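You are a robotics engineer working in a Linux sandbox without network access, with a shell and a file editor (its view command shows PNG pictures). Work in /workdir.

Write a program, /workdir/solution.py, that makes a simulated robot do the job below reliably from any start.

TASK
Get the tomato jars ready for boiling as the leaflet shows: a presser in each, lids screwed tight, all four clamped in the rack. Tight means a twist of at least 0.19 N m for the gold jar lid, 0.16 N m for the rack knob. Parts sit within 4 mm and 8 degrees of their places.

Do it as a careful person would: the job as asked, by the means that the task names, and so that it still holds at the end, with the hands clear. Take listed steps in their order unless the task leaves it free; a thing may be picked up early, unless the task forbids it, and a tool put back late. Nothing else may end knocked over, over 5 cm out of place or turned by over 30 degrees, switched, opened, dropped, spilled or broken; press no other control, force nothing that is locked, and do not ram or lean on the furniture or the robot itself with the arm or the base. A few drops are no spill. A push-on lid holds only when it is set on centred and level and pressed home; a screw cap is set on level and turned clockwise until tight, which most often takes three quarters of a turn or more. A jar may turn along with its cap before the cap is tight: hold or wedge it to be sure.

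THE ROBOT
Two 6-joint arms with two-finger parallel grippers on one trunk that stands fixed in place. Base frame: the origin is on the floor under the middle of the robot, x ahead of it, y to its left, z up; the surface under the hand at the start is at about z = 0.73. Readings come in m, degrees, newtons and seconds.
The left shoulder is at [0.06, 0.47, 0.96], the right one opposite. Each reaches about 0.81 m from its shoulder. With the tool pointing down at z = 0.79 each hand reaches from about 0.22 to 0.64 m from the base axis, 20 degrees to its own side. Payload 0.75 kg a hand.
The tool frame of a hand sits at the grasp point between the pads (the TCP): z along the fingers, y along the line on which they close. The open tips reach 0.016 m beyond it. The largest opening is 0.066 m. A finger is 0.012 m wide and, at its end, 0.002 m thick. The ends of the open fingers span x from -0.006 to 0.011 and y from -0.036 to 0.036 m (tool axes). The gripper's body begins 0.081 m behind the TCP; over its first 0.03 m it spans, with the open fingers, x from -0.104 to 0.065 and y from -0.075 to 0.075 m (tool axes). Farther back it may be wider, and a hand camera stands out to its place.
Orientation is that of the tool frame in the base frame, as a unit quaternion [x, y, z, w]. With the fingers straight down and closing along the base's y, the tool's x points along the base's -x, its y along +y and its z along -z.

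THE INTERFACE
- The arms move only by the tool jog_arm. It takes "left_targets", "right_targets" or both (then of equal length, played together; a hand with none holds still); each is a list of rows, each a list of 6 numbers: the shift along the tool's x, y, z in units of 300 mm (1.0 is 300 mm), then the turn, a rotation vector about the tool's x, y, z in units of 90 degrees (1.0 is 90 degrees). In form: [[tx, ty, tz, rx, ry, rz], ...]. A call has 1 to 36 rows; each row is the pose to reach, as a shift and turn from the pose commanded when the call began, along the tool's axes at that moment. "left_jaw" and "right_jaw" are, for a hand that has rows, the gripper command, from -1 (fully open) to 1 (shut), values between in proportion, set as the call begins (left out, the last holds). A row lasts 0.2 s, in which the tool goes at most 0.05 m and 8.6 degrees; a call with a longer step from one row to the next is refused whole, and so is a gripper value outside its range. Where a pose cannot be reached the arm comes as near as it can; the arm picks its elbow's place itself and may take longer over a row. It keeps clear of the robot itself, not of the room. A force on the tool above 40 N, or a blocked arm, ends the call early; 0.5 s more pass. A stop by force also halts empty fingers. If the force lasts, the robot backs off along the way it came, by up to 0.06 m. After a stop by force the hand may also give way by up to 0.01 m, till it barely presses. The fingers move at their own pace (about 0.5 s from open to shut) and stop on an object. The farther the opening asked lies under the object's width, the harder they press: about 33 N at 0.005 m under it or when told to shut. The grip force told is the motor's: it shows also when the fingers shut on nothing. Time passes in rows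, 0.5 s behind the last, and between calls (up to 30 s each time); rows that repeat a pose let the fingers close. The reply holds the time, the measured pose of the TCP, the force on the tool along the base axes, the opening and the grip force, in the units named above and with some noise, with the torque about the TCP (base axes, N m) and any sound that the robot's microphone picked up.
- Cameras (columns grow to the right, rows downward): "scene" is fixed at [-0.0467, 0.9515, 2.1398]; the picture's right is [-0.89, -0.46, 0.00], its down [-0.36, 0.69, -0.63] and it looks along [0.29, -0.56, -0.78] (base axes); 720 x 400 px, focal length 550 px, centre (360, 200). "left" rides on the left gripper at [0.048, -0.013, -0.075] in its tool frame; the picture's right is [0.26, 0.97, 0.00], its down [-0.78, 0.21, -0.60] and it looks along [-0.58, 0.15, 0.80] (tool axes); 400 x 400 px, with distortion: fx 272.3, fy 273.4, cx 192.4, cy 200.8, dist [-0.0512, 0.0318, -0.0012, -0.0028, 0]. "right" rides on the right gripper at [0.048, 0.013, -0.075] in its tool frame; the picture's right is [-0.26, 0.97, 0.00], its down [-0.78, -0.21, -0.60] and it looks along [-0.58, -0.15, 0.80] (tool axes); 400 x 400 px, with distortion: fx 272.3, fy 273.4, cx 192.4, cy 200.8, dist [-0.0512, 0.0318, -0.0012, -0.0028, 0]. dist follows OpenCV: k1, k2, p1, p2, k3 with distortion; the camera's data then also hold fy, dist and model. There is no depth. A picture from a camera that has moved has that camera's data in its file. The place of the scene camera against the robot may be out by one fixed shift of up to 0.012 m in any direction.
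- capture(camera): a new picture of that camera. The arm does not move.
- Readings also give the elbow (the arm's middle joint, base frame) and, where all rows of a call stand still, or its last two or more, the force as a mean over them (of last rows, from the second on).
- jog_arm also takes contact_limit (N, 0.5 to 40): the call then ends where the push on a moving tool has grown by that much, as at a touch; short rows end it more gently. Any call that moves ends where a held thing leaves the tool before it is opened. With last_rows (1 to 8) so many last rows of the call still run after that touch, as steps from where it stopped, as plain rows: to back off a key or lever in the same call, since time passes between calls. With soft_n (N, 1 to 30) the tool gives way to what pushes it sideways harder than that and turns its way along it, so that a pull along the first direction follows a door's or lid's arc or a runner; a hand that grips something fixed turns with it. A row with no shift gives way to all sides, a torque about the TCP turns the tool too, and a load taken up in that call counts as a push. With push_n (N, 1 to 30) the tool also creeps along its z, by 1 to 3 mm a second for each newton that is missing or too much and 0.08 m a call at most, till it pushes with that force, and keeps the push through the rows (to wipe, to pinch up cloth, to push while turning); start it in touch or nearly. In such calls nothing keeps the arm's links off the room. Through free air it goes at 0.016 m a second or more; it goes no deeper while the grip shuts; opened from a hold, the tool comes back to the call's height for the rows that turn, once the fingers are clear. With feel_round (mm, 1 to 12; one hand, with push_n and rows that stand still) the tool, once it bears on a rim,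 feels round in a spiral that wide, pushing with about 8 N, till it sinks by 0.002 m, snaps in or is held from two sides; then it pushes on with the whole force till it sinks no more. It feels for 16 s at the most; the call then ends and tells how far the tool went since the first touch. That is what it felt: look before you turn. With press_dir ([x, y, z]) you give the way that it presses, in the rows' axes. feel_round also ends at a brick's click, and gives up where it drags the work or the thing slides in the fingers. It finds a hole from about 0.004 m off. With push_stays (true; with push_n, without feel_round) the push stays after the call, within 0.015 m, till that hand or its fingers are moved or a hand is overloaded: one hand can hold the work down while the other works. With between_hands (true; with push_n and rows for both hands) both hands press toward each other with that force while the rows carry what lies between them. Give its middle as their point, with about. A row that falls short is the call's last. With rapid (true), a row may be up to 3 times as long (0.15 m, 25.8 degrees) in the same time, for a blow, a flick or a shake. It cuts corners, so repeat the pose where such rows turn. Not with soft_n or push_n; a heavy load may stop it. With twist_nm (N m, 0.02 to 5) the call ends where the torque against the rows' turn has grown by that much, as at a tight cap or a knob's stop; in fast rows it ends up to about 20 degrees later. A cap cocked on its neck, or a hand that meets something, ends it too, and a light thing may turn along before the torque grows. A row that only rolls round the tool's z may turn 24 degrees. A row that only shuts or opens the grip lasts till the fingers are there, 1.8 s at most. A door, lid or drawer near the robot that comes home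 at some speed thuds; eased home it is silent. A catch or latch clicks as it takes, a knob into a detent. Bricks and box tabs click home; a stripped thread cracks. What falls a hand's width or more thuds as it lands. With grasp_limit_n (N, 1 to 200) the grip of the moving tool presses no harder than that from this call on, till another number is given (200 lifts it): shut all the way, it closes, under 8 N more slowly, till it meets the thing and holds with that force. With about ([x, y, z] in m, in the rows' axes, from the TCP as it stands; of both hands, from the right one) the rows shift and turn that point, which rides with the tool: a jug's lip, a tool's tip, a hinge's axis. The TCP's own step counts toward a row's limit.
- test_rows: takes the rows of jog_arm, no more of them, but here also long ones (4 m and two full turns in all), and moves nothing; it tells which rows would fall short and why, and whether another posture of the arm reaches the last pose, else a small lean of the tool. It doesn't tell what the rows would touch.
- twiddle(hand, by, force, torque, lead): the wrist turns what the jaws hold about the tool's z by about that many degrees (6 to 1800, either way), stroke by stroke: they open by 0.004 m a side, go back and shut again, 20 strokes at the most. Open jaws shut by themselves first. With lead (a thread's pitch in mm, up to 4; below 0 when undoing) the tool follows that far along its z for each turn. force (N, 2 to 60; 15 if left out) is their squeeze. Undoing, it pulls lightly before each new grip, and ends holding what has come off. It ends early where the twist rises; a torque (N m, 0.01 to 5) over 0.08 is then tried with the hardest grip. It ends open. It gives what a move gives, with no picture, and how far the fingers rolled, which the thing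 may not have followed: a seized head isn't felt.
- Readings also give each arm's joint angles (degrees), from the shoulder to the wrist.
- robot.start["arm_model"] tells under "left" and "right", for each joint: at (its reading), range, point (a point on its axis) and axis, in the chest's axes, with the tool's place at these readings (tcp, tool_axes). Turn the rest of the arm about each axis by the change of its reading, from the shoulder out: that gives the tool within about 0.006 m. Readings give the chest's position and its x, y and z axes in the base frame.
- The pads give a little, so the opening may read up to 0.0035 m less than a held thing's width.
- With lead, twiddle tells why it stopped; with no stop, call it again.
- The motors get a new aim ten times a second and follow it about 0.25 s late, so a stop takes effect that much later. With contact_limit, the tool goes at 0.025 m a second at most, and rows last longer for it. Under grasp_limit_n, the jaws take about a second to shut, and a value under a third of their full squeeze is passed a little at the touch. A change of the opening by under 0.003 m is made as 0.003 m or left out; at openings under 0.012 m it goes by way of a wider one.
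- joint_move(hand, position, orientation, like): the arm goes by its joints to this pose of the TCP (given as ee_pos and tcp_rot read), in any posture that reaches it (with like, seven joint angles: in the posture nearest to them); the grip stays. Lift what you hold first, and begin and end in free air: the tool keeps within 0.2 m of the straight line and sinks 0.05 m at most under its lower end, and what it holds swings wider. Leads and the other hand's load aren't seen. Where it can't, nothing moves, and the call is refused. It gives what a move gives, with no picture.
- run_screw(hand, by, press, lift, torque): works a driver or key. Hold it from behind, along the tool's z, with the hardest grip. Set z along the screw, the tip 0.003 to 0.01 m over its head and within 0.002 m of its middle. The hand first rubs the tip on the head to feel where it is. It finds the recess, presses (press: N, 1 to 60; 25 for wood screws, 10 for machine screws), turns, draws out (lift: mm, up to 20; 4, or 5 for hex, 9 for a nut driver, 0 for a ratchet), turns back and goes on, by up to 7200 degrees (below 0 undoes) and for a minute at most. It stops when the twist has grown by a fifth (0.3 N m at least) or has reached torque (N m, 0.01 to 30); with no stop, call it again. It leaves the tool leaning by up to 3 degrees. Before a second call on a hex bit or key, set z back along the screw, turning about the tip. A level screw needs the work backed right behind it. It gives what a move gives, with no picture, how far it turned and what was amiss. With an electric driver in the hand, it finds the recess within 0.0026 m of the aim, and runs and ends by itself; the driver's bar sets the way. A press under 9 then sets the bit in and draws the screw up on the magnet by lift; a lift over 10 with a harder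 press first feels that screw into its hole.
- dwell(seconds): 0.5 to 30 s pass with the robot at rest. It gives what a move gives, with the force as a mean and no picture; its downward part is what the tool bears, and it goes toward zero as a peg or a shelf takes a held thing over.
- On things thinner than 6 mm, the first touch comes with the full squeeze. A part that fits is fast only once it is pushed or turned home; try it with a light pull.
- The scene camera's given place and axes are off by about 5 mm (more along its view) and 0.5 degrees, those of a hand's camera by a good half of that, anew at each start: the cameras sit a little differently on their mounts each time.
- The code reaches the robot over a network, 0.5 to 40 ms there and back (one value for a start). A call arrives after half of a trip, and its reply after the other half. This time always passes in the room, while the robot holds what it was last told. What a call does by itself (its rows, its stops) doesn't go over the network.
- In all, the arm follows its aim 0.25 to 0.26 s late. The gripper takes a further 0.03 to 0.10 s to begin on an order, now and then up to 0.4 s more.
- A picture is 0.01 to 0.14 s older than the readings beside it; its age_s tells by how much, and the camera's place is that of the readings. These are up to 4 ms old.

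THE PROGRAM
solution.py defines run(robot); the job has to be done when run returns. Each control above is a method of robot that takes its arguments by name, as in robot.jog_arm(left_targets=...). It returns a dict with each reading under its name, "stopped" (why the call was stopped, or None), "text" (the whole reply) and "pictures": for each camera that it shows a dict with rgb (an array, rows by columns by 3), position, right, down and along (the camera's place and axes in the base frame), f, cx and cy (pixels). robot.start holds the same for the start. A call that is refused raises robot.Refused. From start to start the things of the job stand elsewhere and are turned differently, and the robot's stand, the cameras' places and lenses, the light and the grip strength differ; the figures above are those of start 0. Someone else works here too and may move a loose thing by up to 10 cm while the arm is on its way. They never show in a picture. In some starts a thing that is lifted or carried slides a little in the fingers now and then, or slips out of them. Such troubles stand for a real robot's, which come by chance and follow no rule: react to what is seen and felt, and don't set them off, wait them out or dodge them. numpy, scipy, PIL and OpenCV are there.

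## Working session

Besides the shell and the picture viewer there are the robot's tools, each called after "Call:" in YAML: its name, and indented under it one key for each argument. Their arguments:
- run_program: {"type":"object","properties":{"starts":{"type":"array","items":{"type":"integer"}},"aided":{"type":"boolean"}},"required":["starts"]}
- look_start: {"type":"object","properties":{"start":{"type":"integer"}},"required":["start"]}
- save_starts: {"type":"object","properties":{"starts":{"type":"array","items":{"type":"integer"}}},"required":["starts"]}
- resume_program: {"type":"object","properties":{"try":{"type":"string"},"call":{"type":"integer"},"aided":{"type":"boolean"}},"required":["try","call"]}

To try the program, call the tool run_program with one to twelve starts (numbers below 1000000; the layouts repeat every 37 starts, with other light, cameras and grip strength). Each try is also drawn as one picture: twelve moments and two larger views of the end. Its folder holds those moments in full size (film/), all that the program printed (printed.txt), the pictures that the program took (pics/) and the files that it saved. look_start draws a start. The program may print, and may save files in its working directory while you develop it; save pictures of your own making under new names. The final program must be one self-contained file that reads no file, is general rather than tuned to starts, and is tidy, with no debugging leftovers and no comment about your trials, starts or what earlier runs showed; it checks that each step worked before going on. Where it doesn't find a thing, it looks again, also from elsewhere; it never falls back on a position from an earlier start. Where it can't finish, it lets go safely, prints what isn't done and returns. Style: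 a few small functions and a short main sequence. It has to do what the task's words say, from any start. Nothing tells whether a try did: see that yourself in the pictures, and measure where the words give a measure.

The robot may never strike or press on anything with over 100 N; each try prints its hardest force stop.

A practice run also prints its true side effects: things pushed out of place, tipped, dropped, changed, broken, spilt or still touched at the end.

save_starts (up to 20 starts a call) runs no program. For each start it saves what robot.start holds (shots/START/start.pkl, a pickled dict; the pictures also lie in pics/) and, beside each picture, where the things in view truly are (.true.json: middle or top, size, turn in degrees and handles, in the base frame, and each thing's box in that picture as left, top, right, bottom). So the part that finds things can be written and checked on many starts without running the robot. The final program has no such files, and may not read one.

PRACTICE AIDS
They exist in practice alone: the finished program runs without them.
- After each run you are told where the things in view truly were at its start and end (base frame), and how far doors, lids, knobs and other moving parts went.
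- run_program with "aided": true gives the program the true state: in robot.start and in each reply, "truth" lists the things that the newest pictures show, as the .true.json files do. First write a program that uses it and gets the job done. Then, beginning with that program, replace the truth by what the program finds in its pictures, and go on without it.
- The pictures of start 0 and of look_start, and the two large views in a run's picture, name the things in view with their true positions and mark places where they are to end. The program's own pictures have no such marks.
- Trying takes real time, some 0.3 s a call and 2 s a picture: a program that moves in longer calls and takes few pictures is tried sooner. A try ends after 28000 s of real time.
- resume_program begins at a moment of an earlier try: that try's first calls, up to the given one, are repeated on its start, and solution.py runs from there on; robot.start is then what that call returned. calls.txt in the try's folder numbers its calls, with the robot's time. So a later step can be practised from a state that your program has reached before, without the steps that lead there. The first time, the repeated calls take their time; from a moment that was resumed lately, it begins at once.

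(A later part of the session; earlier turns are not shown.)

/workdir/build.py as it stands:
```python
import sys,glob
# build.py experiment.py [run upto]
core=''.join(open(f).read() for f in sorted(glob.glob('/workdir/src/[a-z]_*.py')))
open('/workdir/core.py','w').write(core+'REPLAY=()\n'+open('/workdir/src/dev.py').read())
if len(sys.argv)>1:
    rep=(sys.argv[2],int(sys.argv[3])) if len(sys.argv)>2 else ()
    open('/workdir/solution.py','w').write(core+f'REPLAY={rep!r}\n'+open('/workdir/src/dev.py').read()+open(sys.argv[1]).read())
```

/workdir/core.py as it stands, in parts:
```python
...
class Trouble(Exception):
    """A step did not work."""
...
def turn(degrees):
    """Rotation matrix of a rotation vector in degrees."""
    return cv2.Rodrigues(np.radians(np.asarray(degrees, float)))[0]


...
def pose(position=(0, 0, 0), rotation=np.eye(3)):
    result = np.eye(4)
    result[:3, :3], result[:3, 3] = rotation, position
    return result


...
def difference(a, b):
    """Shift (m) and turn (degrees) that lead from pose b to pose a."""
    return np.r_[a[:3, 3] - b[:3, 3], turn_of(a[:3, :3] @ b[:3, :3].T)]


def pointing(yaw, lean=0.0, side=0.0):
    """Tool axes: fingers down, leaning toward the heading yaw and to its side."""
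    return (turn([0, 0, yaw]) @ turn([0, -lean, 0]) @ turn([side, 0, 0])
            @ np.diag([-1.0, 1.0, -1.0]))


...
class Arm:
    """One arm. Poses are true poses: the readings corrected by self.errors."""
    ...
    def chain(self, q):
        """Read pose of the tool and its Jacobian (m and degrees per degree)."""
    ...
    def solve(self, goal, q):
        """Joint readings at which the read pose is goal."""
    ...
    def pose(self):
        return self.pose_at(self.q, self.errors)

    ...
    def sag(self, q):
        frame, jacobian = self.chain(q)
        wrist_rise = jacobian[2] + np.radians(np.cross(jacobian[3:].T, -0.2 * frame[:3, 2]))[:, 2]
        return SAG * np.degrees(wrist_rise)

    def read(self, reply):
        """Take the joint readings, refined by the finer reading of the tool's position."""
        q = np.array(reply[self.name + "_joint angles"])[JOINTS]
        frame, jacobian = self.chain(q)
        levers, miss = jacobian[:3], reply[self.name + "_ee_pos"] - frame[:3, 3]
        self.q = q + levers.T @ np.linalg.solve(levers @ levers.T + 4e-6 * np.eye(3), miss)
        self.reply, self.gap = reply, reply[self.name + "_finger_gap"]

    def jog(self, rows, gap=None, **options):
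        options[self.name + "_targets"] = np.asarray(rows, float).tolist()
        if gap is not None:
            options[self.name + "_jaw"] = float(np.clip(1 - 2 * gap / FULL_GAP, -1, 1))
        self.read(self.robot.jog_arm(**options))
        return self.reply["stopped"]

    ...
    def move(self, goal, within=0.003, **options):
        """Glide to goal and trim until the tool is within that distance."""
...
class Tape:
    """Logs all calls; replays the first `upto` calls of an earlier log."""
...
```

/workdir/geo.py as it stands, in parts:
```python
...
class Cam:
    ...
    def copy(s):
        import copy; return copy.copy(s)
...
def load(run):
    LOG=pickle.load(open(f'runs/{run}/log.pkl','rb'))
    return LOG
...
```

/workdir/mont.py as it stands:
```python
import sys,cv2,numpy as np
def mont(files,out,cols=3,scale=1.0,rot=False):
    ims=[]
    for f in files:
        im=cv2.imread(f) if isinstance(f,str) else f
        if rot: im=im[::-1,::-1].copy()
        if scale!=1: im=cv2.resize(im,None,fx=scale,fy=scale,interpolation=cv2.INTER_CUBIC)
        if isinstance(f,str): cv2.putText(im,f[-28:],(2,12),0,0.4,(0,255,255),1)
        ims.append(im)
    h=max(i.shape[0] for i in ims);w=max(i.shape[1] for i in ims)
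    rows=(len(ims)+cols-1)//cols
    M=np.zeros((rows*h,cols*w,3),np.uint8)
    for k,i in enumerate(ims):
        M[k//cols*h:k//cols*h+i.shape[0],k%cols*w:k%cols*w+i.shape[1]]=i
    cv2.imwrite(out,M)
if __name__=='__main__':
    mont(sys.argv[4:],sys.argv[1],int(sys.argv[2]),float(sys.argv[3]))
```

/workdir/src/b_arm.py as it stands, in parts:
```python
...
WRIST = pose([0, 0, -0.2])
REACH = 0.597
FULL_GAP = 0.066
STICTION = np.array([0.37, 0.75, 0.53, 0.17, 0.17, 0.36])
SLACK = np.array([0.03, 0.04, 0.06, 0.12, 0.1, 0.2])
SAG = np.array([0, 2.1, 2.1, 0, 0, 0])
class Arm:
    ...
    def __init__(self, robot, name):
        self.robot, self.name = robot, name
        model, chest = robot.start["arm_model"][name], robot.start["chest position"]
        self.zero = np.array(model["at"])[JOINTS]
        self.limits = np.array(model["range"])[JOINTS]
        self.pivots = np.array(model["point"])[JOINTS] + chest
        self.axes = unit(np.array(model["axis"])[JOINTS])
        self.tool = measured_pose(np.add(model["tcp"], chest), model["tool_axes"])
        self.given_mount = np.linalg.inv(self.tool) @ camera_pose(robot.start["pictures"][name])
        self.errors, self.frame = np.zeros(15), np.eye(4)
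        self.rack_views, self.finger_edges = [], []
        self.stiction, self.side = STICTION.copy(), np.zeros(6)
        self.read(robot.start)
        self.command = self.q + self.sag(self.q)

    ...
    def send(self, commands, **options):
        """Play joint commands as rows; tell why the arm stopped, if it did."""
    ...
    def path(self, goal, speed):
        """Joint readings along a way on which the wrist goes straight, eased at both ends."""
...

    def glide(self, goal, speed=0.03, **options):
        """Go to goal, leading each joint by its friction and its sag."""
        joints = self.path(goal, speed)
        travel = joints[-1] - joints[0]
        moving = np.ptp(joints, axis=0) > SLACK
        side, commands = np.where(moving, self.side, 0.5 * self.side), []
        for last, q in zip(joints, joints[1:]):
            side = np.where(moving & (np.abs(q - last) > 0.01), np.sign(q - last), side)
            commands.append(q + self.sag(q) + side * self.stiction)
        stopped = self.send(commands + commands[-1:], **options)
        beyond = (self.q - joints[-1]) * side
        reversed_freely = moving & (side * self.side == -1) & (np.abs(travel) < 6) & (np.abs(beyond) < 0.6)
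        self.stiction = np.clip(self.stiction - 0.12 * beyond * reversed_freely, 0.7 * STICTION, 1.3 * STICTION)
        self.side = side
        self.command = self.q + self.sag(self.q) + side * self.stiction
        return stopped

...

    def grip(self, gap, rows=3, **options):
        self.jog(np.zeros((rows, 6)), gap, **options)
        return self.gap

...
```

Call:
resume_program:
  try: "011_start0"
  call: 42
  aided: true

```text
start 0: the program ran to its end; ended at 224 s after 107 calls; force stops 0; side effects: none; picture: runs/012_start0/film.png
truly, at the start (base frame, m): boiling rack middle [0.456, -0.041, 0.794], turned -93.0 degrees; small tomato jar middle [0.481, 0.145, 0.779], turned -45.0 degrees; jar presser middle [0.402, 0.113, 0.746], turned -90.0 degrees; small tomato jar middle [0.591, 0.274, 0.779], turned 78.0 degrees; jar presser middle [0.309, 0.285, 0.738], turned 3.0 degrees; small tomato jar middle [0.634, 0.146, 0.779], turned 171.0 degrees; jar presser middle [0.386, 0.323, 0.746], turned -42.0 degrees; small tomato jar middle [0.488, 0.314, 0.779], turned -77.0 degrees; jar presser middle [0.275, 0.18, 0.738], turned -7.0 degrees; clamp plate middle [0.595, -0.251, 0.748], turned -92.0 degrees; gold jar lid middle [0.403, -0.304, 0.744], turned 41.0 degrees; gold jar lid middle [0.252, -0.263, 0.736], turned 178.0 degrees; gold jar lid middle [0.56, -0.375, 0.744], turned 90.0 degrees; gold jar lid middle [0.489, -0.306, 0.744], turned -92.0 degrees; rack knob middle [0.468, -0.21, 0.748], turned -93.0 degrees; tomato jar board middle [0.515, 0.215, 0.734], turned -90.0 degrees
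truly, at the end (base frame, m): boiling rack middle [0.282, -0.005, 0.794], turned -93.0 degrees; small tomato jar middle [0.234, -0.048, 0.778], turned -147.0 degrees; jar presser middle [0.402, 0.113, 0.746], turned -90.0 degrees; small tomato jar middle [0.331, 0.04, 0.778], turned -9.0 degrees; jar presser middle [0.309, 0.285, 0.738], turned 3.0 degrees; small tomato jar middle [0.24, 0.043, 0.778], turned 152.0 degrees; jar presser middle [0.386, 0.323, 0.746], turned -42.0 degrees; small tomato jar middle [0.325, -0.053, 0.778], turned -106.0 degrees; jar presser middle [0.275, 0.18, 0.738], turned -7.0 degrees; clamp plate middle [0.595, -0.251, 0.748], turned -92.0 degrees; gold jar lid middle [0.403, -0.304, 0.744], turned 41.0 degrees; gold jar lid middle [0.252, -0.263, 0.736], turned 178.0 degrees; gold jar lid middle [0.56, -0.375, 0.744], turned 90.0 degrees; gold jar lid middle [0.489, -0.306, 0.744], turned -92.0 degrees; rack knob middle [0.468, -0.21, 0.748], turned -93.0 degrees; jar lid board middle [0.514, -0.302, 0.734], turned -92.0 degrees
[-0.7, -1.2, -8.9] T [-0.1, -0.07, 0.14] []
59 over [324.58 -53.93 838.75] gap 55.6 32.6 F [-10.3, 20.7, -1.3] T [0.05, 0.06, -0.11] []
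[([0.325, -0.053, 0.812], -106.0, 0)] [325.53 -53.34 738.  ]
61 down [324.36 -53.91 805.22] gap 55.6 33.0 F [2.5, -4.0, 5.5] T [0.19, 0.22, -0.04] []
expected [324.35 -53.49 806.12]
62 open [324.63 -54.36 805.02] gap 66.0 0.1 F [5.2, -9.36, 0.35] T [0.12, 0.04, -0.02] []
[([0.325, -0.053, 0.778], -106.0, 0)]
lean 0.0
73 at [480.29 145.81 807.55] gap 66.0 0.1 F [1.1, -1.0, 3.8] T [0.06, 0.15, -0.07] []
75 grip [479.66 146.18 806.37] gap 55.6 32.8 F [0.21, -0.63, 4.65] T [0.25, 0.15, -0.03] []
77 lift [480.36 145.68 832.91] gap 55.6 33.4 F [1.2, -0.9, -7.9] T [0.02, -0.09, -0.09] []
87 over [235.98 -48.02 838.54] gap 55.6 33.7 F [2.2, -2.0, -1.0] T [-0.1, 0.02, 0.03] []
[([0.235, -0.048, 0.811], -147.0, 1)] [233.66 -48.53 738.  ]
89 down [234.69 -48.53 805.94] gap 55.6 33.2 F [0.2, -1.8, 3.5] T [0.21, 0.02, -0.04] []
expected [235.07 -47.45 806.37]
90 open [234.19 -48.02 805.93] gap 66.0 0.1 F [-2.12, 5.71, 0.0] T [-0.02, -0.09, 0.05] []
[([0.234, -0.048, 0.778], -147.0, 0)]
lean 0.0
100 at [591.18 274.58 807.52] gap 66.0 0.1 F [2.6, -0.1, 2.7] T [-0.02, 0.09, -0.08] []
102 grip [590.94 274.61 806.91] gap 55.6 32.7 F [-6.1, 2.68, 3.52] T [-0.19, -0.15, -0.03] []
104 lift [589.33 275.64 831.  ] gap 55.6 33.0 F [1.6, 0.0, -7.6] T [-0.07, -0.12, -0.1] []
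110 over [330.61  38.3  838.28] gap 55.6 33.5 F [0.8, -1.4, 0.8] T [0.05, 0.04, -0.02] []
[([0.331, 0.04, 0.811], -9.0, 0)] [330.34  38.53 738.  ]
112 down [330.48  38.12 805.77] gap 55.6 32.8 F [-0.1, -0.8, 4.9] T [0.25, 0.18, 0.04] []
expected [330.95  38.62 806.91]
113 open [330.38  38.02 805.77] gap 65.6 0.1 F [-1.69, 2.33, 0.47] T [-0.01, -0.03, -0.01] []
[([0.331, 0.04, 0.778], -9.0, 0)]
lean 21.999999999999996
131 at [638.   144.87 814.92] gap 65.6 0.0 F [-3.1, 1.5, -4.4] T [-0.08, -0.1, -0.05] []
133 grip [638.61 144.33 815.36] gap 55.2 33.3 F [11.91, -6.46, -0.65] T [0.05, -0.03, 0.02] []
135 lift [630.59 147.34 829.21] gap 55.2 32.6 F [9.9, -6.1, -8.3] T [-0.02, -0.16, 0.0] []
141 over [242.95  40.6  847.83] gap 55.2 33.2 F [2.8, -8.9, -8.3] T [-0.18, -0.06, 0.02] []
[([0.24, 0.045, 0.811], 152.0, 0)] [238.47  43.34 738.  ]
143 down [243.07  37.95 814.54] gap 55.2 32.4 F [1.0, 0.8, 7.7] T [0.26, -0.06, -0.01] []
expected [242.27  40.26 815.36]
144 open [243.51  37.7  814.65] gap 66.0 0.1 F [1.17, -2.46, -0.01] T [0.09, 0.03, 0.0] []
[([0.24, 0.043, 0.778], 152.0, 0)]
```

```bash
cd /workdir && cat > lg.py <<'EOF'
from core import *
import sys
log=pickle.load(open(f'runs/{sys.argv[1]}/log.pkl','rb'))
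for i in range(int(sys.argv[2]),min(int(sys.argv[3])+1,len(log))):
    n,kw,r=log[i]
    if n=='capture': print(i,n,kw['camera']);continue
    h='left' if 'left_targets' in kw or kw.get('hand')=='left' else 'right'
    extra=[l for l in r['text'].split('\n') if not l.startswith(('left_','right_','right joints','left joints','chest','time'))]
    print(i,n[:3],h[0],len(kw.get(h+'_targets',[])),{k:v for k,v in kw.items() if 'targets' not in k},r['time'],r[h+'_ee_pos'],r[h+'_joint angles'],r[h+'_finger_gap'],r[h+'_ft_force'],r[h+'_torque'],*extra)
EOF
python lg.py 012_start0 116 135; ls runs/012_start0; ls runs/012_start0/pics | grep png | tr '\n' ' '
```

```text
116 capture left
117 jog l 6 {} 184.9 [0.3328, 0.064, 0.9216] [55.4, 29.7, 0.0, 73.8, 1.6, 77.4, -50.5] 0.0656 [1.7, -3.7, -3.7] [-0.03, -0.09, 0.07]
118 capture left
119 jog l 23 {} 190.1 [0.6054, 0.1682, 0.8864] [28.5, 46.6, 0.0, 52.8, 1.8, 60.7, 0.1] 0.0656 [-15.1, 7.7, 0.1] [0.08, 0.11, -0.1]
120 jog l 3 {} 191.3 [0.6091, 0.1664, 0.891] [28.5, 46.7, 0.0, 51.9, 1.7, 60.5, 0.9] 0.0656 [0.0, 1.1, -5.0] [-0.02, -0.17, -0.1]
121 capture left
122 jog l 5 {} 192.9 [0.6358, 0.1491, 0.8469] [28.7, 60.3, 0.0, 34.0, 1.6, 65.2, 0.4] 0.0656 [-13.9, 8.7, 0.4] [0.05, 0.11, 0.01]
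123 capture left
124 jog l 7 {} 194.9 [0.6365, 0.1472, 0.8083] [28.7, 62.8, 0.0, 36.7, 2.0, 59.8, 0.4] 0.0656 [-2.2, 0.6, 2.6] [0.1, 0.06, -0.02]
125 jog l 3 {} 196.0 [0.6367, 0.1493, 0.805] [28.7, 62.8, 0.0, 37.2, 1.4, 59.4, 0.4] 0.0656 [23.4, -12.3, -4.4] [0.03, 0.14, -0.05]
126 jog l 3 {} 197.2 [0.6386, 0.1479, 0.8122] [28.6, 62.2, 0.0, 37.2, 1.9, 59.2, 0.7] 0.0656 [19.8, -11.3, -3.3] [0.19, 0.08, -0.1]
127 jog l 3 {} 198.3 [0.6373, 0.1483, 0.8098] [28.6, 62.3, 0.0, 37.4, 1.9, 59.3, 0.7] 0.0656 [2.9, -1.4, 2.8] [0.01, 0.13, 0.09]
128 jog l 3 {} 199.4 [0.6349, 0.1518, 0.8015] [28.6, 63.1, 0.0, 37.1, 1.3, 60.1, 0.7] 0.0656 [-15.9, 9.7, 2.2] [-0.04, -0.1, -0.08]
129 jog l 3 {} 200.6 [0.6388, 0.1466, 0.8109] [28.6, 62.5, 0.0, 36.9, 2.2, 59.0, 0.4] 0.0656 [19.9, -11.2, -3.7] [0.11, 0.09, 0.1]
130 jog l 3 {} 201.7 [0.6324, 0.1516, 0.7997] [28.6, 63.0, 0.0, 37.6, 1.7, 60.3, 0.3] 0.0656 [-7.1, 4.4, 3.0] [-0.04, 0.11, 0.02]
131 jog l 4 {} 203.1 [0.6409, 0.1479, 0.8142] [28.6, 62.7, 0.0, 36.0, 1.5, 59.7, 0.7] 0.0656 [-3.1, 1.5, -4.4] [-0.08, -0.1, -0.05]
132 capture left
133 jog l 3 {'left_jaw': 1.0} 204.5 [0.6415, 0.1474, 0.8146] [28.6, 62.4, 0.0, 36.6, 1.5, 58.9, 0.7] 0.0552 [14.7, -8.1, 0.4] [0.05, -0.03, 0.02]
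134 capture left
135 jog l 4 {} 205.9 [0.6334, 0.1504, 0.8286] [28.6, 60.5, 0.0, 37.1, 1.9, 62.3, 0.8] 0.0552 [9.9, -6.1, -8.3] [-0.02, -0.16, 0.0]
calls.txt
film
film.png
log.pkl
pics
printed.txt
solution.py
state_149.pkl
state_43.pkl
059_scene.png 061_left.png 063_left.png 066_left.png 068_left.png 070_left.png 074_left.png 077_left.png 080_left.png 082_left.png 085_left.png 087_left.png 090_left.png 093_left.png 095_left.png 097_left.png 101_left.png 109_left.png 112_left.png 114_left.png 116_left.png 119_left.png 121_left.png 123_left.png 125_left.png 127_left.png 131_left.png 134_left.png 138_left.png 140_left.png 142_left.png 146_left.png 148_left.png 158_left.png 160_left.png 162_left.png 166_left.png 169_left.png 172_left.png 174_left.png 177_left.png 
```

```bash
cd /workdir && cat > t11.py <<'EOF'
from core import *
import sys
t=Tape(None,sys.argv[1]);name=sys.argv[2];A=Arm(t,name)
C=pose(A.chain(A.command)[0][:3,3],np.diag([-1.,1,-1]));c=A.q;lq=A.q;lc=c
for i,(n,kw,r) in enumerate(t.old):
    if n!='jog_arm' or name+'_targets' not in kw: continue
    row=np.array(kw[name+'_targets'][-1]);C=C@pose(row[:3]*.3,turn(row[3:]*90));A.read(r);c=A.solve(C,A.q)
    if int(sys.argv[3])<=i<=int(sys.argv[4]): print(i,len(kw[name+'_targets']),'dc',c-lc,'dq',A.q-lq,'lag',c-A.q-A.sag(A.q),'el %.0f'%A.q[2])
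    lq,lc=A.q,c
EOF
python t11.py 012_start0 left 45 135
```

```text
46 14 dc [ -5.88  43.03 -35.3    0.13  -8.85  -5.08] dq [ -5.58  43.61 -35.83   0.1   -8.42  -4.5 ] lag [-0.37  0.44 -0.31 -0.05 -0.   -0.15] el 86
48 5 dc [ 0.93  4.03  4.96 -0.   -8.46  0.04] dq [ 0.07  4.15  3.8   0.09 -8.08 -0.1 ] lag [ 0.5   0.32  0.81 -0.14 -0.38 -0.  ] el 90
50 7 dc [ 0.15  3.86  1.99 -0.09 -5.78  0.04] dq [ 0.25  3.91  2.2  -0.02 -6.11  0.  ] lag [ 0.39  0.26  0.57 -0.21 -0.06  0.03] el 92
52 3 dc [-0. -0.  0.  0. -0. -0.] dq [-0.    0.01  0.06 -0.   -0.06 -0.  ] lag [ 0.4   0.25  0.51 -0.21  0.01  0.03] el 92
54 4 dc [-0.88 -4.61 -2.47 -0.08  4.94 -0.01] dq [-0.18 -3.01 -1.42 -0.19  4.79 -0.1 ] lag [-0.3  -1.34 -0.51 -0.09  0.16  0.12] el 91
56 7 dc [  0.82 -12.09   3.86   0.06   8.91   0.15] dq [  0.2  -12.2    2.96  -0.     8.97   0.  ] lag [ 0.33 -1.3   0.43 -0.03  0.1   0.27] el 93
57 22 dc [ 41.83  34.43 -60.71   0.01  26.19  13.93] dq [ 41.84  32.14 -57.67   0.12  24.89  14.  ] lag [ 0.33  1.29 -2.56 -0.14  1.4   0.2 ] el 36
59 7 dc [ 1.    8.19  0.6   0.13 -8.96  0.54] dq [ 1.09  9.03 -1.06 -0.   -7.57  0.6 ] lag [ 0.24  0.5  -0.9  -0.    0.01  0.14] el 35
61 9 dc [-0.21  1.32  5.43  0.15 -5.99 -0.26] dq [ 0.06  1.22  4.03 -0.01 -5.53 -0.2 ] lag [-0.03  0.59  0.49  0.16 -0.45  0.08] el 39
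62 3 dc [-0. -0.  0. -0. -0. -0.] dq [-0.01  0.03 -0.03  0.03 -0.14 -0.  ] lag [-0.01  0.56  0.52  0.13 -0.31  0.08] el 39
64 5 dc [-0.65 -3.89 -5.24  0.17  6.88  0.04] dq [-0.17 -2.91 -2.58 -0.02  5.41  0.  ] lag [-0.5  -0.42 -2.13  0.32  1.16  0.12] el 36
66 6 dc [-0.95 -7.34  1.33  0.16  6.32 -1.25] dq [-1.16 -6.72 -0.15  0.41  7.28 -1.2 ] lag [-0.29 -1.08 -0.65  0.07  0.2   0.07] el 36
68 14 dc [-24.34  -9.33  24.39  -0.53 -13.63 -13.13] dq [-24.45 -10.92  24.17  -0.42 -13.82 -13.3 ] lag [-0.18  0.44 -0.43 -0.04  0.39  0.24] el 60
70 5 dc [ 0.94  3.16  5.3   0.16 -6.68  0.93] dq [ 0.42  2.7   5.13  0.11 -6.92  0.7 ] lag [ 0.34  0.9  -0.28  0.01  0.63  0.47] el 65
71 3 dc [-0.87  0.59 -2.23 -0.02  0.65 -1.08] dq [-0.2   0.83 -1.73 -0.    0.8  -0.6 ] lag [-0.33  0.66 -0.78 -0.01  0.48 -0.01] el 64
73 8 dc [ 0.04  2.84  3.91 -0.01 -6.02  0.25] dq [ 0.03  2.77  3.06 -0.09 -5.87  0.  ] lag [-0.32  0.73  0.05  0.07  0.33  0.23] el 67
75 3 dc [ 0. -0.  0.  0. -0. -0.] dq [0.01 0.11 0.03 0.   0.07 0.1 ] lag [-0.33  0.62  0.02  0.07  0.26  0.13] el 67
77 4 dc [-0.03 -3.77 -2.91  0.03  4.3   0.2 ] dq [-0.06 -1.54 -2.46  0.08  4.61  0.1 ] lag [-0.3  -1.6  -0.41  0.02 -0.04  0.23] el 64
79 7 dc [  1.77 -12.19   6.32  -0.07   6.     1.42] dq [  1.25 -12.68   5.99  -0.08   5.58   1.3 ] lag [ 0.21 -1.18 -0.07  0.03  0.38  0.35] el 70
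80 28 dc [ 32.35  11.38 -20.59  -0.81   9.67 -69.43] dq [ 32.3    9.9  -19.86  -0.9   10.04 -68.7 ] lag [ 0.26  0.39 -0.78  0.12  0.01 -0.38] el 50
82 7 dc [  0.15   3.82  11.22   0.97 -14.39  -0.04] dq [  0.19   3.85  10.15   0.8  -14.32  -0.1 ] lag [ 0.21  0.36  0.27  0.29 -0.06 -0.32] el 60
83 3 dc [-0.72 -1.61  0.18 -0.42  0.15  0.01] dq [-0.22  0.05  0.59  0.09 -0.33 -0.4 ] lag [-0.29 -1.3  -0.14 -0.23  0.43  0.08] el 61
84 3 dc [ 0.72 -0.12 -1.44 -0.26  0.63  0.7 ] dq [ 0.14 -0.2  -0.81 -0.39  0.88  0.4 ] lag [ 0.29 -1.22 -0.76 -0.1   0.17  0.38] el 60
85 3 dc [-0.16  1.62  1.29  0.48 -0.68 -0.21] dq [ 0.05 -0.03  0.96  0.38 -0.83 -0.  ] lag [ 0.09  0.43 -0.44  0.01  0.32  0.18] el 61
86 3 dc [-0.5   0.1  -1.34 -0.51  0.63 -0.14] dq [-0.08  0.1  -0.84 -0.19  0.56 -0.1 ] lag [-0.33  0.43 -0.93 -0.32  0.39  0.14] el 60
87 3 dc [ 0.17 -0.41  1.04  0.02 -0.42  0.  ] dq [ 0.   -0.    0.24 -0.2  -0.36 -0.  ] lag [-0.16  0.02 -0.13 -0.1   0.32  0.14] el 61
89 9 dc [ 0.05  3.19  1.92  0.37 -4.48  0.04] dq [ 0.08  2.5   1.76  0.29 -4.34  0.  ] lag [-0.19  0.71  0.01 -0.02  0.18  0.18] el 62
90 3 dc [ 0. -0.  0.  0. -0. -0.] dq [-0.    0.   -0.01  0.1   0.19  0.  ] lag [-0.19  0.71  0.02 -0.11 -0.01  0.18] el 62
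92 5 dc [-0.2  -4.91 -3.49 -0.44  6.58  0.02] dq [-0.07 -3.36 -2.43 -0.39  6.04 -0.  ] lag [-0.32 -0.84 -1.02 -0.16  0.54  0.2 ] el 60
94 6 dc [-0.78 -7.81  1.47  0.4   6.23 -1.03] dq [-0.72 -7.67  0.96  0.19  6.8  -0.8 ] lag [-0.38 -1.03 -0.5   0.05 -0.03 -0.03] el 61
96 32 dc [-50.23  15.38 -20.96   0.53   7.37  68.87] dq [-50.13  14.02 -21.23   0.39   7.25  68.8 ] lag [-0.49  0.43 -0.22  0.19  0.08  0.04] el 40
98 5 dc [ 0.67  1.79  6.8  -0.5  -7.89 -0.94] dq [ 0.03  1.46  6.39  0.01 -8.08 -1.  ] lag [ 0.15  0.76  0.18 -0.32  0.27  0.1 ] el 46
100 8 dc [ 0.06  2.75  2.7  -0.26 -5.06  1.2 ] dq [ 0.02  2.96  2.37 -0.29 -4.86  0.8 ] lag [ 0.19  0.55  0.49 -0.29  0.07  0.49] el 48
102 3 dc [ 0. -0.  0. -0. -0.  0.] dq [ 0.01  0.08 -0.04  0.    0.06  0.  ] lag [ 0.18  0.47  0.54 -0.29  0.01  0.49] el 48
104 4 dc [-0.11 -3.62 -2.73  0.1   4.15 -0.3 ] dq [ 0.01 -1.18 -2.39 -0.2   4.5  -0.  ] lag [ 0.07 -1.96  0.2   0.01 -0.34  0.19] el 46
106 7 dc [ -0.06 -13.51   9.51   0.45   3.67  -0.2 ] dq [ -0.08 -13.84   9.13   0.31   3.46  -0.  ] lag [ 0.09 -1.7   0.58  0.16 -0.12 -0.01] el 55
107 24 dc [ 37.68  -5.91  10.84  -1.04  -3.94 -50.09] dq [ 37.34  -8.18  12.53  -0.72  -4.58 -50.1 ] lag [ 0.43  0.5  -1.11 -0.16  0.51 -0.  ] el 68
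109 7 dc [ -0.16   5.8    7.73   0.83 -12.87   0.2 ] dq [  0.09   5.77   6.58   0.7  -12.62  -0.  ] lag [ 0.18  0.54  0.   -0.03  0.26  0.19] el 74
110 3 dc [-0.54  0.12  0.28 -0.16  0.07  0.12] dq [-0.05  0.24  0.17 -0.08  0.06  0.  ] lag [-0.32  0.41  0.1  -0.1   0.27  0.31] el 74
112 9 dc [ 0.13  3.07  1.69 -0.04 -4.87  0.1 ] dq [-0.01  2.8   1.57  0.2  -4.52 -0.1 ] lag [-0.18  0.67  0.21 -0.34 -0.08  0.51] el 76
113 3 dc [ 0. -0.  0.  0. -0. -0.] dq [ 0.01  0.   -0.    0.   -0.    0.  ] lag [-0.19  0.67  0.21 -0.35 -0.08  0.51] el 76
115 5 dc [-0.16 -5.54 -3.02 -0.37  6.52  0.16] dq [-0.04 -3.88 -2.1  -0.72  5.93  0.5 ] lag [-0.31 -0.99 -0.68  0.    0.51  0.17] el 74
117 6 dc [-1.37 -7.48 -0.06  0.71  7.68 -1.87] dq [-1.24 -7.75 -0.09  0.52  7.68 -1.5 ] lag [-0.43 -0.76 -0.63  0.19  0.51 -0.2 ] el 74
119 23 dc [-26.87  18.21 -21.3   -0.23 -17.    51.52] dq [-26.99  16.91 -21.03   0.17 -16.73  50.6 ] lag [-0.32  0.68 -0.89 -0.21  0.24  0.72] el 53
120 3 dc [ 0.71 -1.66 -0.52  0.   -0.37  0.37] dq [ 0.01  0.12 -0.89 -0.1  -0.2   0.8 ] lag [ 0.38 -1.1  -0.52 -0.11  0.07  0.29] el 52
122 5 dc [  0.14  15.3  -18.09   0.06   4.86  -0.89] dq [  0.22  13.61 -17.85  -0.09   4.73  -0.5 ] lag [ 0.3   0.66 -0.76  0.05  0.2  -0.09] el 34
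124 7 dc [-0.66  2.31  3.88  0.3  -5.87  0.26] dq [ 0.03  2.44  2.68  0.41 -5.39 -0.  ] lag [-0.39  0.53  0.44 -0.06 -0.28  0.17] el 37
125 3 dc [-0.08 -1.79  0.45 -0.53 -0.25  0.2 ] dq [-0.01  0.04  0.51 -0.6  -0.42  0.  ] lag [-0.46 -1.31  0.38  0.01 -0.12  0.37] el 37
126 3 dc [-0.07 -0.17 -0.97  0.56  0.47  0.17] dq [-0.1  -0.59 -0.01  0.5  -0.21  0.3 ] lag [-0.43 -0.88 -0.58  0.08  0.57  0.24] el 37
127 3 dc [ 0.68  2.07 -0.   -0.39  0.35 -0.16] dq [ 0.02  0.09  0.19  0.01  0.1  -0.  ] lag [ 0.23  1.09 -0.77 -0.32  0.82  0.08] el 37
128 3 dc [-0.15  0.32 -0.26 -0.17  0.29 -0.16] dq [-0.01  0.78 -0.27 -0.6   0.84 -0.  ] lag [ 0.09  0.64 -0.76  0.11  0.27 -0.07] el 37
129 3 dc [-0.07 -2.23  0.25  0.71 -0.95 -0.16] dq [ 0.   -0.59 -0.19  0.9  -1.09 -0.3 ] lag [ 0.02 -1.   -0.33 -0.08  0.41  0.06] el 37
130 3 dc [-0.03  1.79  1.04 -0.7   0.72  0.13] dq [ 0.01  0.48  0.64 -0.5   1.25 -0.1 ] lag [-0.02  0.31  0.06 -0.29 -0.12  0.29] el 38
131 4 dc [-0.01 -2.08 -1.19  0.06 -1.05  0.49] dq [-0.02 -0.32 -1.58 -0.2  -0.57  0.4 ] lag [-0.01 -1.45  0.46 -0.02 -0.6   0.38] el 36
133 3 dc [ 0.  0. -0. -0.  0.  0.] dq [ 0.01 -0.29  0.62  0.   -0.78 -0.  ] lag [-0.02 -1.16 -0.16 -0.02  0.19  0.38] el 37
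135 4 dc [-0.01 -1.83 -1.07  0.4   4.16 -0.28] dq [-0.01 -1.87  0.51  0.4   3.39  0.1 ] lag [-0.02 -1.12 -1.74 -0.01  0.95 -0.  ] el 37
```

```bash
cd /workdir && tail -2 runs/012_start0/calls.txt && cat e3.py > e6.py && cat >> e6.py <<'EOF'
def main(robot):
    L,R=Arm(robot,'left'),Arm(robot,'right')
    L.move(pose([0.28,0.36,1.0],pointing(-20)),within=0.02)
    R.move(pose([0.30,0.0,0.86],pointing(60)),within=0.02)
    def step(d,n,rows=1,tag=''):
        print(tag)
        for i in range(n):
            R.jog([list(np.array(d)*(k+1)/rows/0.3)+[0,0,0] for k in range(rows)])
            print(np.array(R.reply['right_ee_pos'])*1000,R.reply['right_joint angles'],R.reply['right_ft_force'])
    step([0,0,1e-6],6,tag='tiny')
    step([0,0,0.0005],16,tag='down .5')
    step([0,0,-0.002],12,tag='up 2')
    step([0,0,-0.0005],12,tag='up .5')
    step([0.002,0,0],8,tag='back 2')
    step([0.0005,0,0],12,tag='back .5')
    step([0,0,0.006],8,rows=12,tag='slow down 6')
EOF
python build.py e6.py
```

```text
148 224.1 s jog_arm
149 224.1 s capture
```

Call:
run_program:
  starts: [0]
  aided: true

```text
start 0: the program ran to its end; ended at 80 s after 76 calls; force stops 0; side effects: none; picture: runs/013_start0/film.png
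truly, at the start (base frame, m): boiling rack middle [0.456, -0.041, 0.794], turned -93.0 degrees; small tomato jar middle [0.481, 0.145, 0.779], turned -45.0 degrees; jar presser middle [0.402, 0.113, 0.746], turned -90.0 degrees; small tomato jar middle [0.591, 0.274, 0.779], turned 78.0 degrees; jar presser middle [0.309, 0.285, 0.738], turned 3.0 degrees; small tomato jar middle [0.634, 0.146, 0.779], turned 171.0 degrees; jar presser middle [0.386, 0.323, 0.746], turned -42.0 degrees; small tomato jar middle [0.488, 0.314, 0.779], turned -77.0 degrees; jar presser middle [0.275, 0.18, 0.738], turned -7.0 degrees; clamp plate middle [0.595, -0.251, 0.748], turned -92.0 degrees; gold jar lid middle [0.403, -0.304, 0.744], turned 41.0 degrees; gold jar lid middle [0.252, -0.263, 0.736], turned 178.0 degrees; gold jar lid middle [0.56, -0.375, 0.744], turned 90.0 degrees; gold jar lid middle [0.489, -0.306, 0.744], turned -92.0 degrees; rack knob middle [0.468, -0.21, 0.748], turned -93.0 degrees; tomato jar board middle [0.515, 0.215, 0.734], turned -90.0 degrees
truly, at the end (base frame, m): boiling rack middle [0.456, -0.041, 0.794], turned -93.0 degrees; small tomato jar middle [0.481, 0.145, 0.779], turned -45.0 degrees; jar presser middle [0.402, 0.113, 0.746], turned -90.0 degrees; small tomato jar middle [0.591, 0.274, 0.779], turned 78.0 degrees; jar presser middle [0.309, 0.285, 0.738], turned 3.0 degrees; small tomato jar middle [0.634, 0.146, 0.779], turned 171.0 degrees; jar presser middle [0.386, 0.323, 0.746], turned -42.0 degrees; small tomato jar middle [0.488, 0.314, 0.779], turned -77.0 degrees; jar presser middle [0.275, 0.18, 0.738], turned -7.0 degrees; clamp plate middle [0.595, -0.251, 0.748], turned -92.0 degrees; gold jar lid middle [0.403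, -0.304, 0.744], turned 41.0 degrees; gold jar lid middle [0.252, -0.263, 0.736], turned 178.0 degrees; gold jar lid middle [0.56, -0.375, 0.744], turned 90.0 degrees; gold jar lid middle [0.489, -0.306, 0.744], turned -92.0 degrees; rack knob middle [0.468, -0.21, 0.748], turned -93.0 degrees; tomato jar board middle [0.515, 0.215, 0.734], turned -90.0 degrees
-1.4 863.3] [63.0, 41.3, 0.0, 64.8, 0.2, 75.5, 2.9] [-0.9, -1.5, -5.7]
[297.6  -1.2 863.8] [63.0, 41.2, 0.0, 64.8, 0.2, 75.5, 2.9] [1.2, 2.6, -5.7]
[297.5  -1.4 863.8] [63.0, 41.2, 0.0, 64.8, 0.2, 75.6, 2.9] [0.4, 0.1, -4.9]
[297.6  -1.  865.2] [63.0, 41.2, 0.0, 64.6, 0.2, 75.8, 2.9] [-0.7, -1.5, -6.0]
back 2
[298.3   0.  868. ] [63.0, 40.9, 0.0, 64.5, 0.2, 75.6, 2.9] [7.0, 13.6, -2.8]
[297.8  -1.  869. ] [63.0, 40.4, 0.0, 65.2, 0.2, 75.2, 2.9] [9.3, 17.1, -2.1]
[296.6  -3.2 869.8] [63.0, 39.8, 0.0, 66.2, 0.2, 74.8, 2.9] [8.7, 16.8, -2.1]
[296.   -4.6 869.7] [63.0, 39.5, 0.0, 66.8, 0.2, 74.6, 2.9] [8.5, 16.2, -1.5]
[295.3  -6.1 869.8] [63.0, 39.1, 0.0, 67.5, 0.2, 74.3, 2.9] [8.2, 15.9, -1.3]
[294.   -8.7 869.8] [63.0, 38.5, 0.0, 68.6, 0.2, 73.7, 2.9] [8.5, 15.8, -1.9]
[293.1 -10.2 870.4] [63.0, 38.0, 0.0, 69.3, 0.2, 73.4, 2.9] [7.3, 15.7, -2.2]
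[292.  -11.9 870.3] [63.1, 37.7, 0.0, 70.0, 0.2, 73.2, 2.9] [8.2, 15.3, -1.6]
back .5
[291.4 -13.1 870.4] [63.1, 37.4, 0.0, 70.4, 0.2, 73.0, 2.9] [8.8, 15.1, -2.8]
[291.4 -13.1 870.4] [63.1, 37.4, 0.0, 70.4, 0.2, 73.0, 2.9] [8.3, 15.0, -1.0]
[291.4 -13.1 870.4] [63.1, 37.4, 0.0, 70.4, 0.2, 73.0, 2.9] [9.0, 15.3, -2.2]
[290.7 -13.2 870.2] [63.1, 37.3, 0.0, 70.6, 0.2, 72.9, 2.9] [8.3, 15.7, -1.2]
[290.1 -14.  870.5] [63.1, 37.1, 0.0, 71.0, 0.2, 72.7, 2.9] [8.7, 15.7, -2.2]
[290.1 -14.  870.5] [63.1, 37.1, 0.0, 71.0, 0.2, 72.7, 2.9] [8.9, 15.3, -2.2]
[290.1 -14.  870.5] [63.1, 37.1, 0.0, 71.0, 0.2, 72.7, 2.9] [7.9, 15.4, -1.4]
[289.9 -14.9 870.8] [63.1, 36.9, 0.0, 71.4, 0.2, 72.6, 2.9] [6.9, 14.6, -1.5]
[289.6 -15.7 870.2] [63.1, 36.7, 0.0, 71.8, 0.2, 72.3, 2.9] [7.7, 15.1, -1.5]
[289.6 -15.7 870.2] [63.1, 36.7, 0.0, 71.8, 0.2, 72.3, 2.9] [9.0, 15.3, -0.7]
[289.6 -15.7 870.2] [63.1, 36.7, 0.0, 71.8, 0.2, 72.3, 2.9] [7.9, 14.9, -1.6]
[289.  -16.8 870.8] [63.1, 36.4, 0.0, 72.1, 0.2, 72.2, 2.9] [8.1, 14.5, -1.0]
slow down 6
[288.9 -16.6 867.5] [63.1, 36.4, 0.0, 72.8, 0.2, 71.2, 2.9] [6.7, 12.4, 0.5]
[289.4 -15.7 865.6] [63.1, 36.4, 0.0, 73.2, 0.2, 70.4, 2.9] [4.1, 7.8, 1.1]
[289.2 -15.7 863.3] [63.1, 36.4, 0.0, 73.6, 0.2, 69.6, 2.9] [1.5, 1.3, 1.3]
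[289.5 -14.6 860.8] [63.1, 36.5, 0.0, 74.1, 0.2, 68.6, 2.8] [1.0, 2.0, 4.6]
[289.9 -14.3 854.7] [63.2, 37.1, 0.0, 74.3, 0.2, 67.9, 2.8] [1.0, 2.2, 3.8]
[289.9 -14.  848.6] [63.2, 37.6, 0.0, 74.6, 0.2, 67.0, 2.8] [2.1, 2.6, 4.5]
[289.9 -14.1 843.1] [63.2, 38.0, 0.0, 75.0, 0.2, 66.2, 2.8] [2.1, 2.7, 3.6]
[289.9 -14.1 836.9] [63.2, 38.5, 0.0, 75.4, 0.2, 65.4, 2.8] [1.8, 1.9, 4.0]
```

```bash
cd /workdir && head -56 runs/013_start0/printed.txt
```

```text
tiny
[298.2   0.1 857.2] [63.0, 41.0, 0.0, 66.5, 0.2, 72.7, 3.0] [-6.1, -13.3, 1.0]
[298.2   0.1 857.2] [63.0, 41.0, 0.0, 66.5, 0.2, 72.7, 3.0] [-6.4, -12.6, 0.2]
[298.2   0.1 857.2] [63.0, 41.0, 0.0, 66.5, 0.2, 72.7, 3.0] [-5.6, -12.9, -0.1]
[298.2   0.1 857.2] [63.0, 41.0, 0.0, 66.5, 0.2, 72.7, 3.0] [-5.9, -13.6, 0.4]
[298.2   0.1 857.2] [63.0, 41.0, 0.0, 66.5, 0.2, 72.7, 3.0] [-6.5, -12.6, 1.0]
[298.2   0.1 857.2] [63.0, 41.0, 0.0, 66.5, 0.2, 72.7, 3.0] [-6.7, -12.8, 0.9]
down .5
[298.2   0.1 857.2] [63.0, 41.0, 0.0, 66.5, 0.2, 72.7, 3.0] [-6.2, -12.5, 0.9]
[298.4   0.4 856.7] [63.0, 41.1, 0.0, 66.5, 0.2, 72.6, 3.0] [-5.7, -11.6, 1.2]
[298.4   0.5 856.2] [63.0, 41.1, 0.0, 66.5, 0.2, 72.6, 3.0] [-7.5, -14.0, -0.3]
[298.5   0.6 855.7] [63.0, 41.2, 0.0, 66.5, 0.2, 72.5, 3.0] [-6.0, -11.9, 0.9]
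[298.5   0.6 855.7] [63.0, 41.2, 0.0, 66.5, 0.2, 72.5, 3.0] [-6.0, -12.8, 0.3]
[298.4   0.7 855.1] [63.0, 41.2, 0.0, 66.5, 0.2, 72.4, 3.0] [-5.5, -12.1, 1.4]
[298.4   0.7 855.1] [63.0, 41.2, 0.0, 66.5, 0.2, 72.4, 3.0] [-6.7, -12.4, 1.1]
[298.5   0.9 854.6] [63.0, 41.3, 0.0, 66.5, 0.2, 72.3, 3.0] [-5.7, -11.7, 1.5]
[299.    1.2 854.8] [63.0, 41.3, 0.0, 66.5, 0.2, 72.2, 2.9] [-4.7, -7.5, 1.8]
[299.    2.  854.5] [63.0, 41.3, 0.0, 66.5, 0.2, 72.0, 2.9] [-2.3, -5.0, 1.6]
[299.    2.  854.5] [63.0, 41.3, 0.0, 66.5, 0.2, 72.0, 2.9] [-2.9, -5.9, 1.9]
[299.2   2.4 854.3] [63.0, 41.3, 0.0, 66.5, 0.2, 71.8, 2.9] [-2.1, -5.4, 2.7]
[299.4   2.  853.3] [63.0, 41.4, 0.0, 66.5, 0.2, 71.8, 2.9] [-3.8, -7.5, 1.8]
[299.6   2.4 853.1] [63.0, 41.5, 0.0, 66.5, 0.2, 71.7, 2.9] [-1.8, -5.2, 2.6]
[299.6   2.4 853.1] [63.0, 41.5, 0.0, 66.5, 0.2, 71.7, 2.9] [-0.8, -5.3, 2.3]
[299.6   3.  852.8] [63.0, 41.5, 0.0, 66.5, 0.2, 71.5, 2.9] [-1.1, -3.1, 3.2]
up 2
[299.5   2.3 852.2] [63.0, 41.6, 0.0, 66.5, 0.2, 71.7, 2.9] [-3.5, -8.2, 0.2]
[299.    1.7 852.2] [63.0, 41.6, 0.0, 66.5, 0.2, 71.9, 2.9] [-3.8, -7.6, -0.1]
[298.6   0.8 852.4] [63.0, 41.6, 0.0, 66.5, 0.2, 72.2, 2.9] [-5.2, -8.6, -1.0]
[298.3   0.1 852.6] [63.0, 41.5, 0.0, 66.4, 0.2, 72.6, 2.9] [-4.1, -8.4, -2.2]
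[297.9  -0.6 852.6] [63.0, 41.5, 0.0, 66.4, 0.2, 72.8, 2.9] [-2.7, -6.6, -3.0]
[297.9  -0.3 854.4] [63.0, 41.5, 0.0, 66.1, 0.2, 73.2, 2.9] [-3.5, -9.1, -3.1]
[297.7  -0.7 854.5] [63.0, 41.5, 0.0, 66.1, 0.2, 73.4, 2.9] [-2.6, -6.4, -3.3]
[298.   -0.5 856.3] [63.0, 41.5, 0.0, 65.8, 0.2, 73.7, 2.9] [-2.0, -6.7, -3.8]
[297.8  -0.9 856.3] [63.0, 41.5, 0.0, 65.8, 0.2, 73.9, 2.9] [-0.9, -2.8, -4.3]
[297.6  -1.1 856.9] [63.0, 41.5, 0.0, 65.6, 0.2, 74.2, 2.9] [-1.1, -3.8, -4.7]
[297.6  -1.2 858.2] [63.0, 41.5, 0.0, 65.3, 0.2, 74.6, 2.9] [1.3, -0.6, -4.6]
[297.7  -1.2 859.5] [63.0, 41.5, 0.0, 65.1, 0.2, 74.9, 2.9] [-0.7, -2.5, -6.2]
up .5
[297.7  -1.2 859.5] [63.0, 41.5, 0.0, 65.1, 0.2, 74.9, 2.9] [-0.7, -1.9, -5.9]
[297.6  -1.4 860.3] [63.0, 41.5, 0.0, 65.1, 0.2, 75.0, 2.9] [1.3, 1.4, -5.7]
[297.6  -1.4 860.3] [63.0, 41.5, 0.0, 65.1, 0.2, 75.0, 2.9] [1.5, 2.1, -6.2]
[297.5  -1.6 860.6] [63.0, 41.4, 0.0, 65.1, 0.2, 75.1, 2.9] [1.9, 1.8, -5.0]
[297.5  -1.6 860.6] [63.0, 41.4, 0.0, 65.1, 0.2, 75.1, 2.9] [1.1, 1.2, -6.5]
[297.3  -1.6 862. ] [63.0, 41.3, 0.0, 65.1, 0.2, 75.2, 2.9] [1.5, 1.8, -4.8]
[297.3  -1.6 862. ] [63.0, 41.3, 0.0, 65.1, 0.2, 75.2, 2.9] [1.0, 0.3, -6.0]
[297.6  -1.4 863.3] [63.0, 41.3, 0.0, 64.8, 0.2, 75.5, 2.9] [-0.4, -1.1, -5.7]
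[297.6  -1.4 863.3] [63.0, 41.3, 0.0, 64.8, 0.2, 75.5, 2.9] [-0.9, -1.5, -5.7]
[297.6  -1.2 863.8] [63.0, 41.2, 0.0, 64.8, 0.2, 75.5, 2.9] [1.2, 2.6, -5.7]
[297.5  -1.4 863.8] [63.0, 41.2, 0.0, 64.8, 0.2, 75.6, 2.9] [0.4, 0.1, -4.9]
[297.6  -1.  865.2] [63.0, 41.2, 0.0, 64.6, 0.2, 75.8, 2.9] [-0.7, -1.5, -6.0]
back 2
[298.3   0.  868. ] [63.0, 40.9, 0.0, 64.5, 0.2, 75.6, 2.9] [7.0, 13.6, -2.8]
[297.8  -1.  869. ] [63.0, 40.4, 0.0, 65.2, 0.2, 75.2, 2.9] [9.3, 17.1, -2.1]
[296.6  -3.2 869.8] [63.0, 39.8, 0.0, 66.2, 0.2, 74.8, 2.9] [8.7, 16.8, -2.1]
[296.   -4.6 869.7] [63.0, 39.5, 0.0, 66.8, 0.2, 74.6, 2.9] [8.5, 16.2, -1.5]
[295.3  -6.1 869.8] [63.0, 39.1, 0.0, 67.5, 0.2, 74.3, 2.9] [8.2, 15.9, -1.3]
```

```bash
cd /workdir && python - <<'EOF'
s=open('src/b_arm.py').read()
a=s.index("    def glide(self");b=s.index("    def grip(self")
s=s[:a]+'''    def follow(self, joints, **options):
        """Go along joint readings, leading each joint by its friction and its sag."""
        moving = np.ptp(joints, axis=0) > SLACK
        side, commands = self.side, []
        for last, q in zip(joints, joints[1:]):
            side = np.where(moving & (np.abs(q - last) > 0.005), np.sign(q - last), side)
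            commands.append(q + self.sag(q) + side * STICTION * np.where(moving, 1, 0.7))
        stopped = self.send(commands + commands[-1:], **options)
        self.side = side
        self.command = self.command + (self.q - joints[-1]) * moving
        return stopped

    def glide(self, goal, speed=0.03, **options):
        return self.follow(self.path(goal, speed), **options)

    def nudge(self, shift):
        """A small level shift by the waist and the wrist alone, which stick the least."""
        levers = self.chain(self.q)[1][:2] * [1, 0, 0, 0.5, 1, 0]
        change = np.linalg.lstsq(levers, shift[:2], rcond=None)[0] * [1, 0, 0, 0.5, 1, 0]
        return self.follow(np.linspace(self.q, self.q + change, 4))

    def move(self, goal, within=0.003, **options):
        """Glide to goal and trim until the tool is within that level distance of it."""
        stopped = self.glide(goal, **options)
        for _ in range(6):
            if stopped:
                raise Trouble(f"the {self.name} arm was stopped: {stopped}")
            miss = difference(goal, self.pose)
            level, slack = np.hypot(*miss[:2]), max(within, 0.0025)
            if level > 1.5 * slack or abs(miss[2]) > slack or np.linalg.norm(miss[3:]) > 500 * slack:
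                stopped = self.glide(goal, speed=0.004 + level / 2)
            elif level > within:
                stopped = self.nudge(miss[:3])
            else:
                return

'''+s[b:]
s=s.replace("STICTION = np.array([0.37, 0.75, 0.53, 0.17, 0.17, 0.36])","STICTION = np.array([0.33, 0.72, 0.48, 0.14, 0.16, 0.3])")
s=s.replace("SLACK = np.array([0.03, 0.04, 0.06, 0.12, 0.1, 0.2])","SLACK = np.array([0.03, 0.08, 0.15, 0.12, 0.08, 0.25])")
s=s.replace("        self.stiction, self.side = STICTION.copy(), np.zeros(6)\n","        self.side = np.zeros(6)\n")
s=s.replace("REACH = 0.597","REACH = 0.593")
open('src/b_arm.py','w').write(s)
EOF
python build.py; P=runs/012_start0/pics; python mont.py v/a.png 4 0.95 $P/061_left.png $P/063_left.png $P/066_left.png $P/070_left.png $P/077_left.png $P/085_left.png $P/112_left.png $P/119_left.png $P/146_left.png $P/158_left.png $P/166_left.png $P/177_left.png
```

```text
(no output)
```

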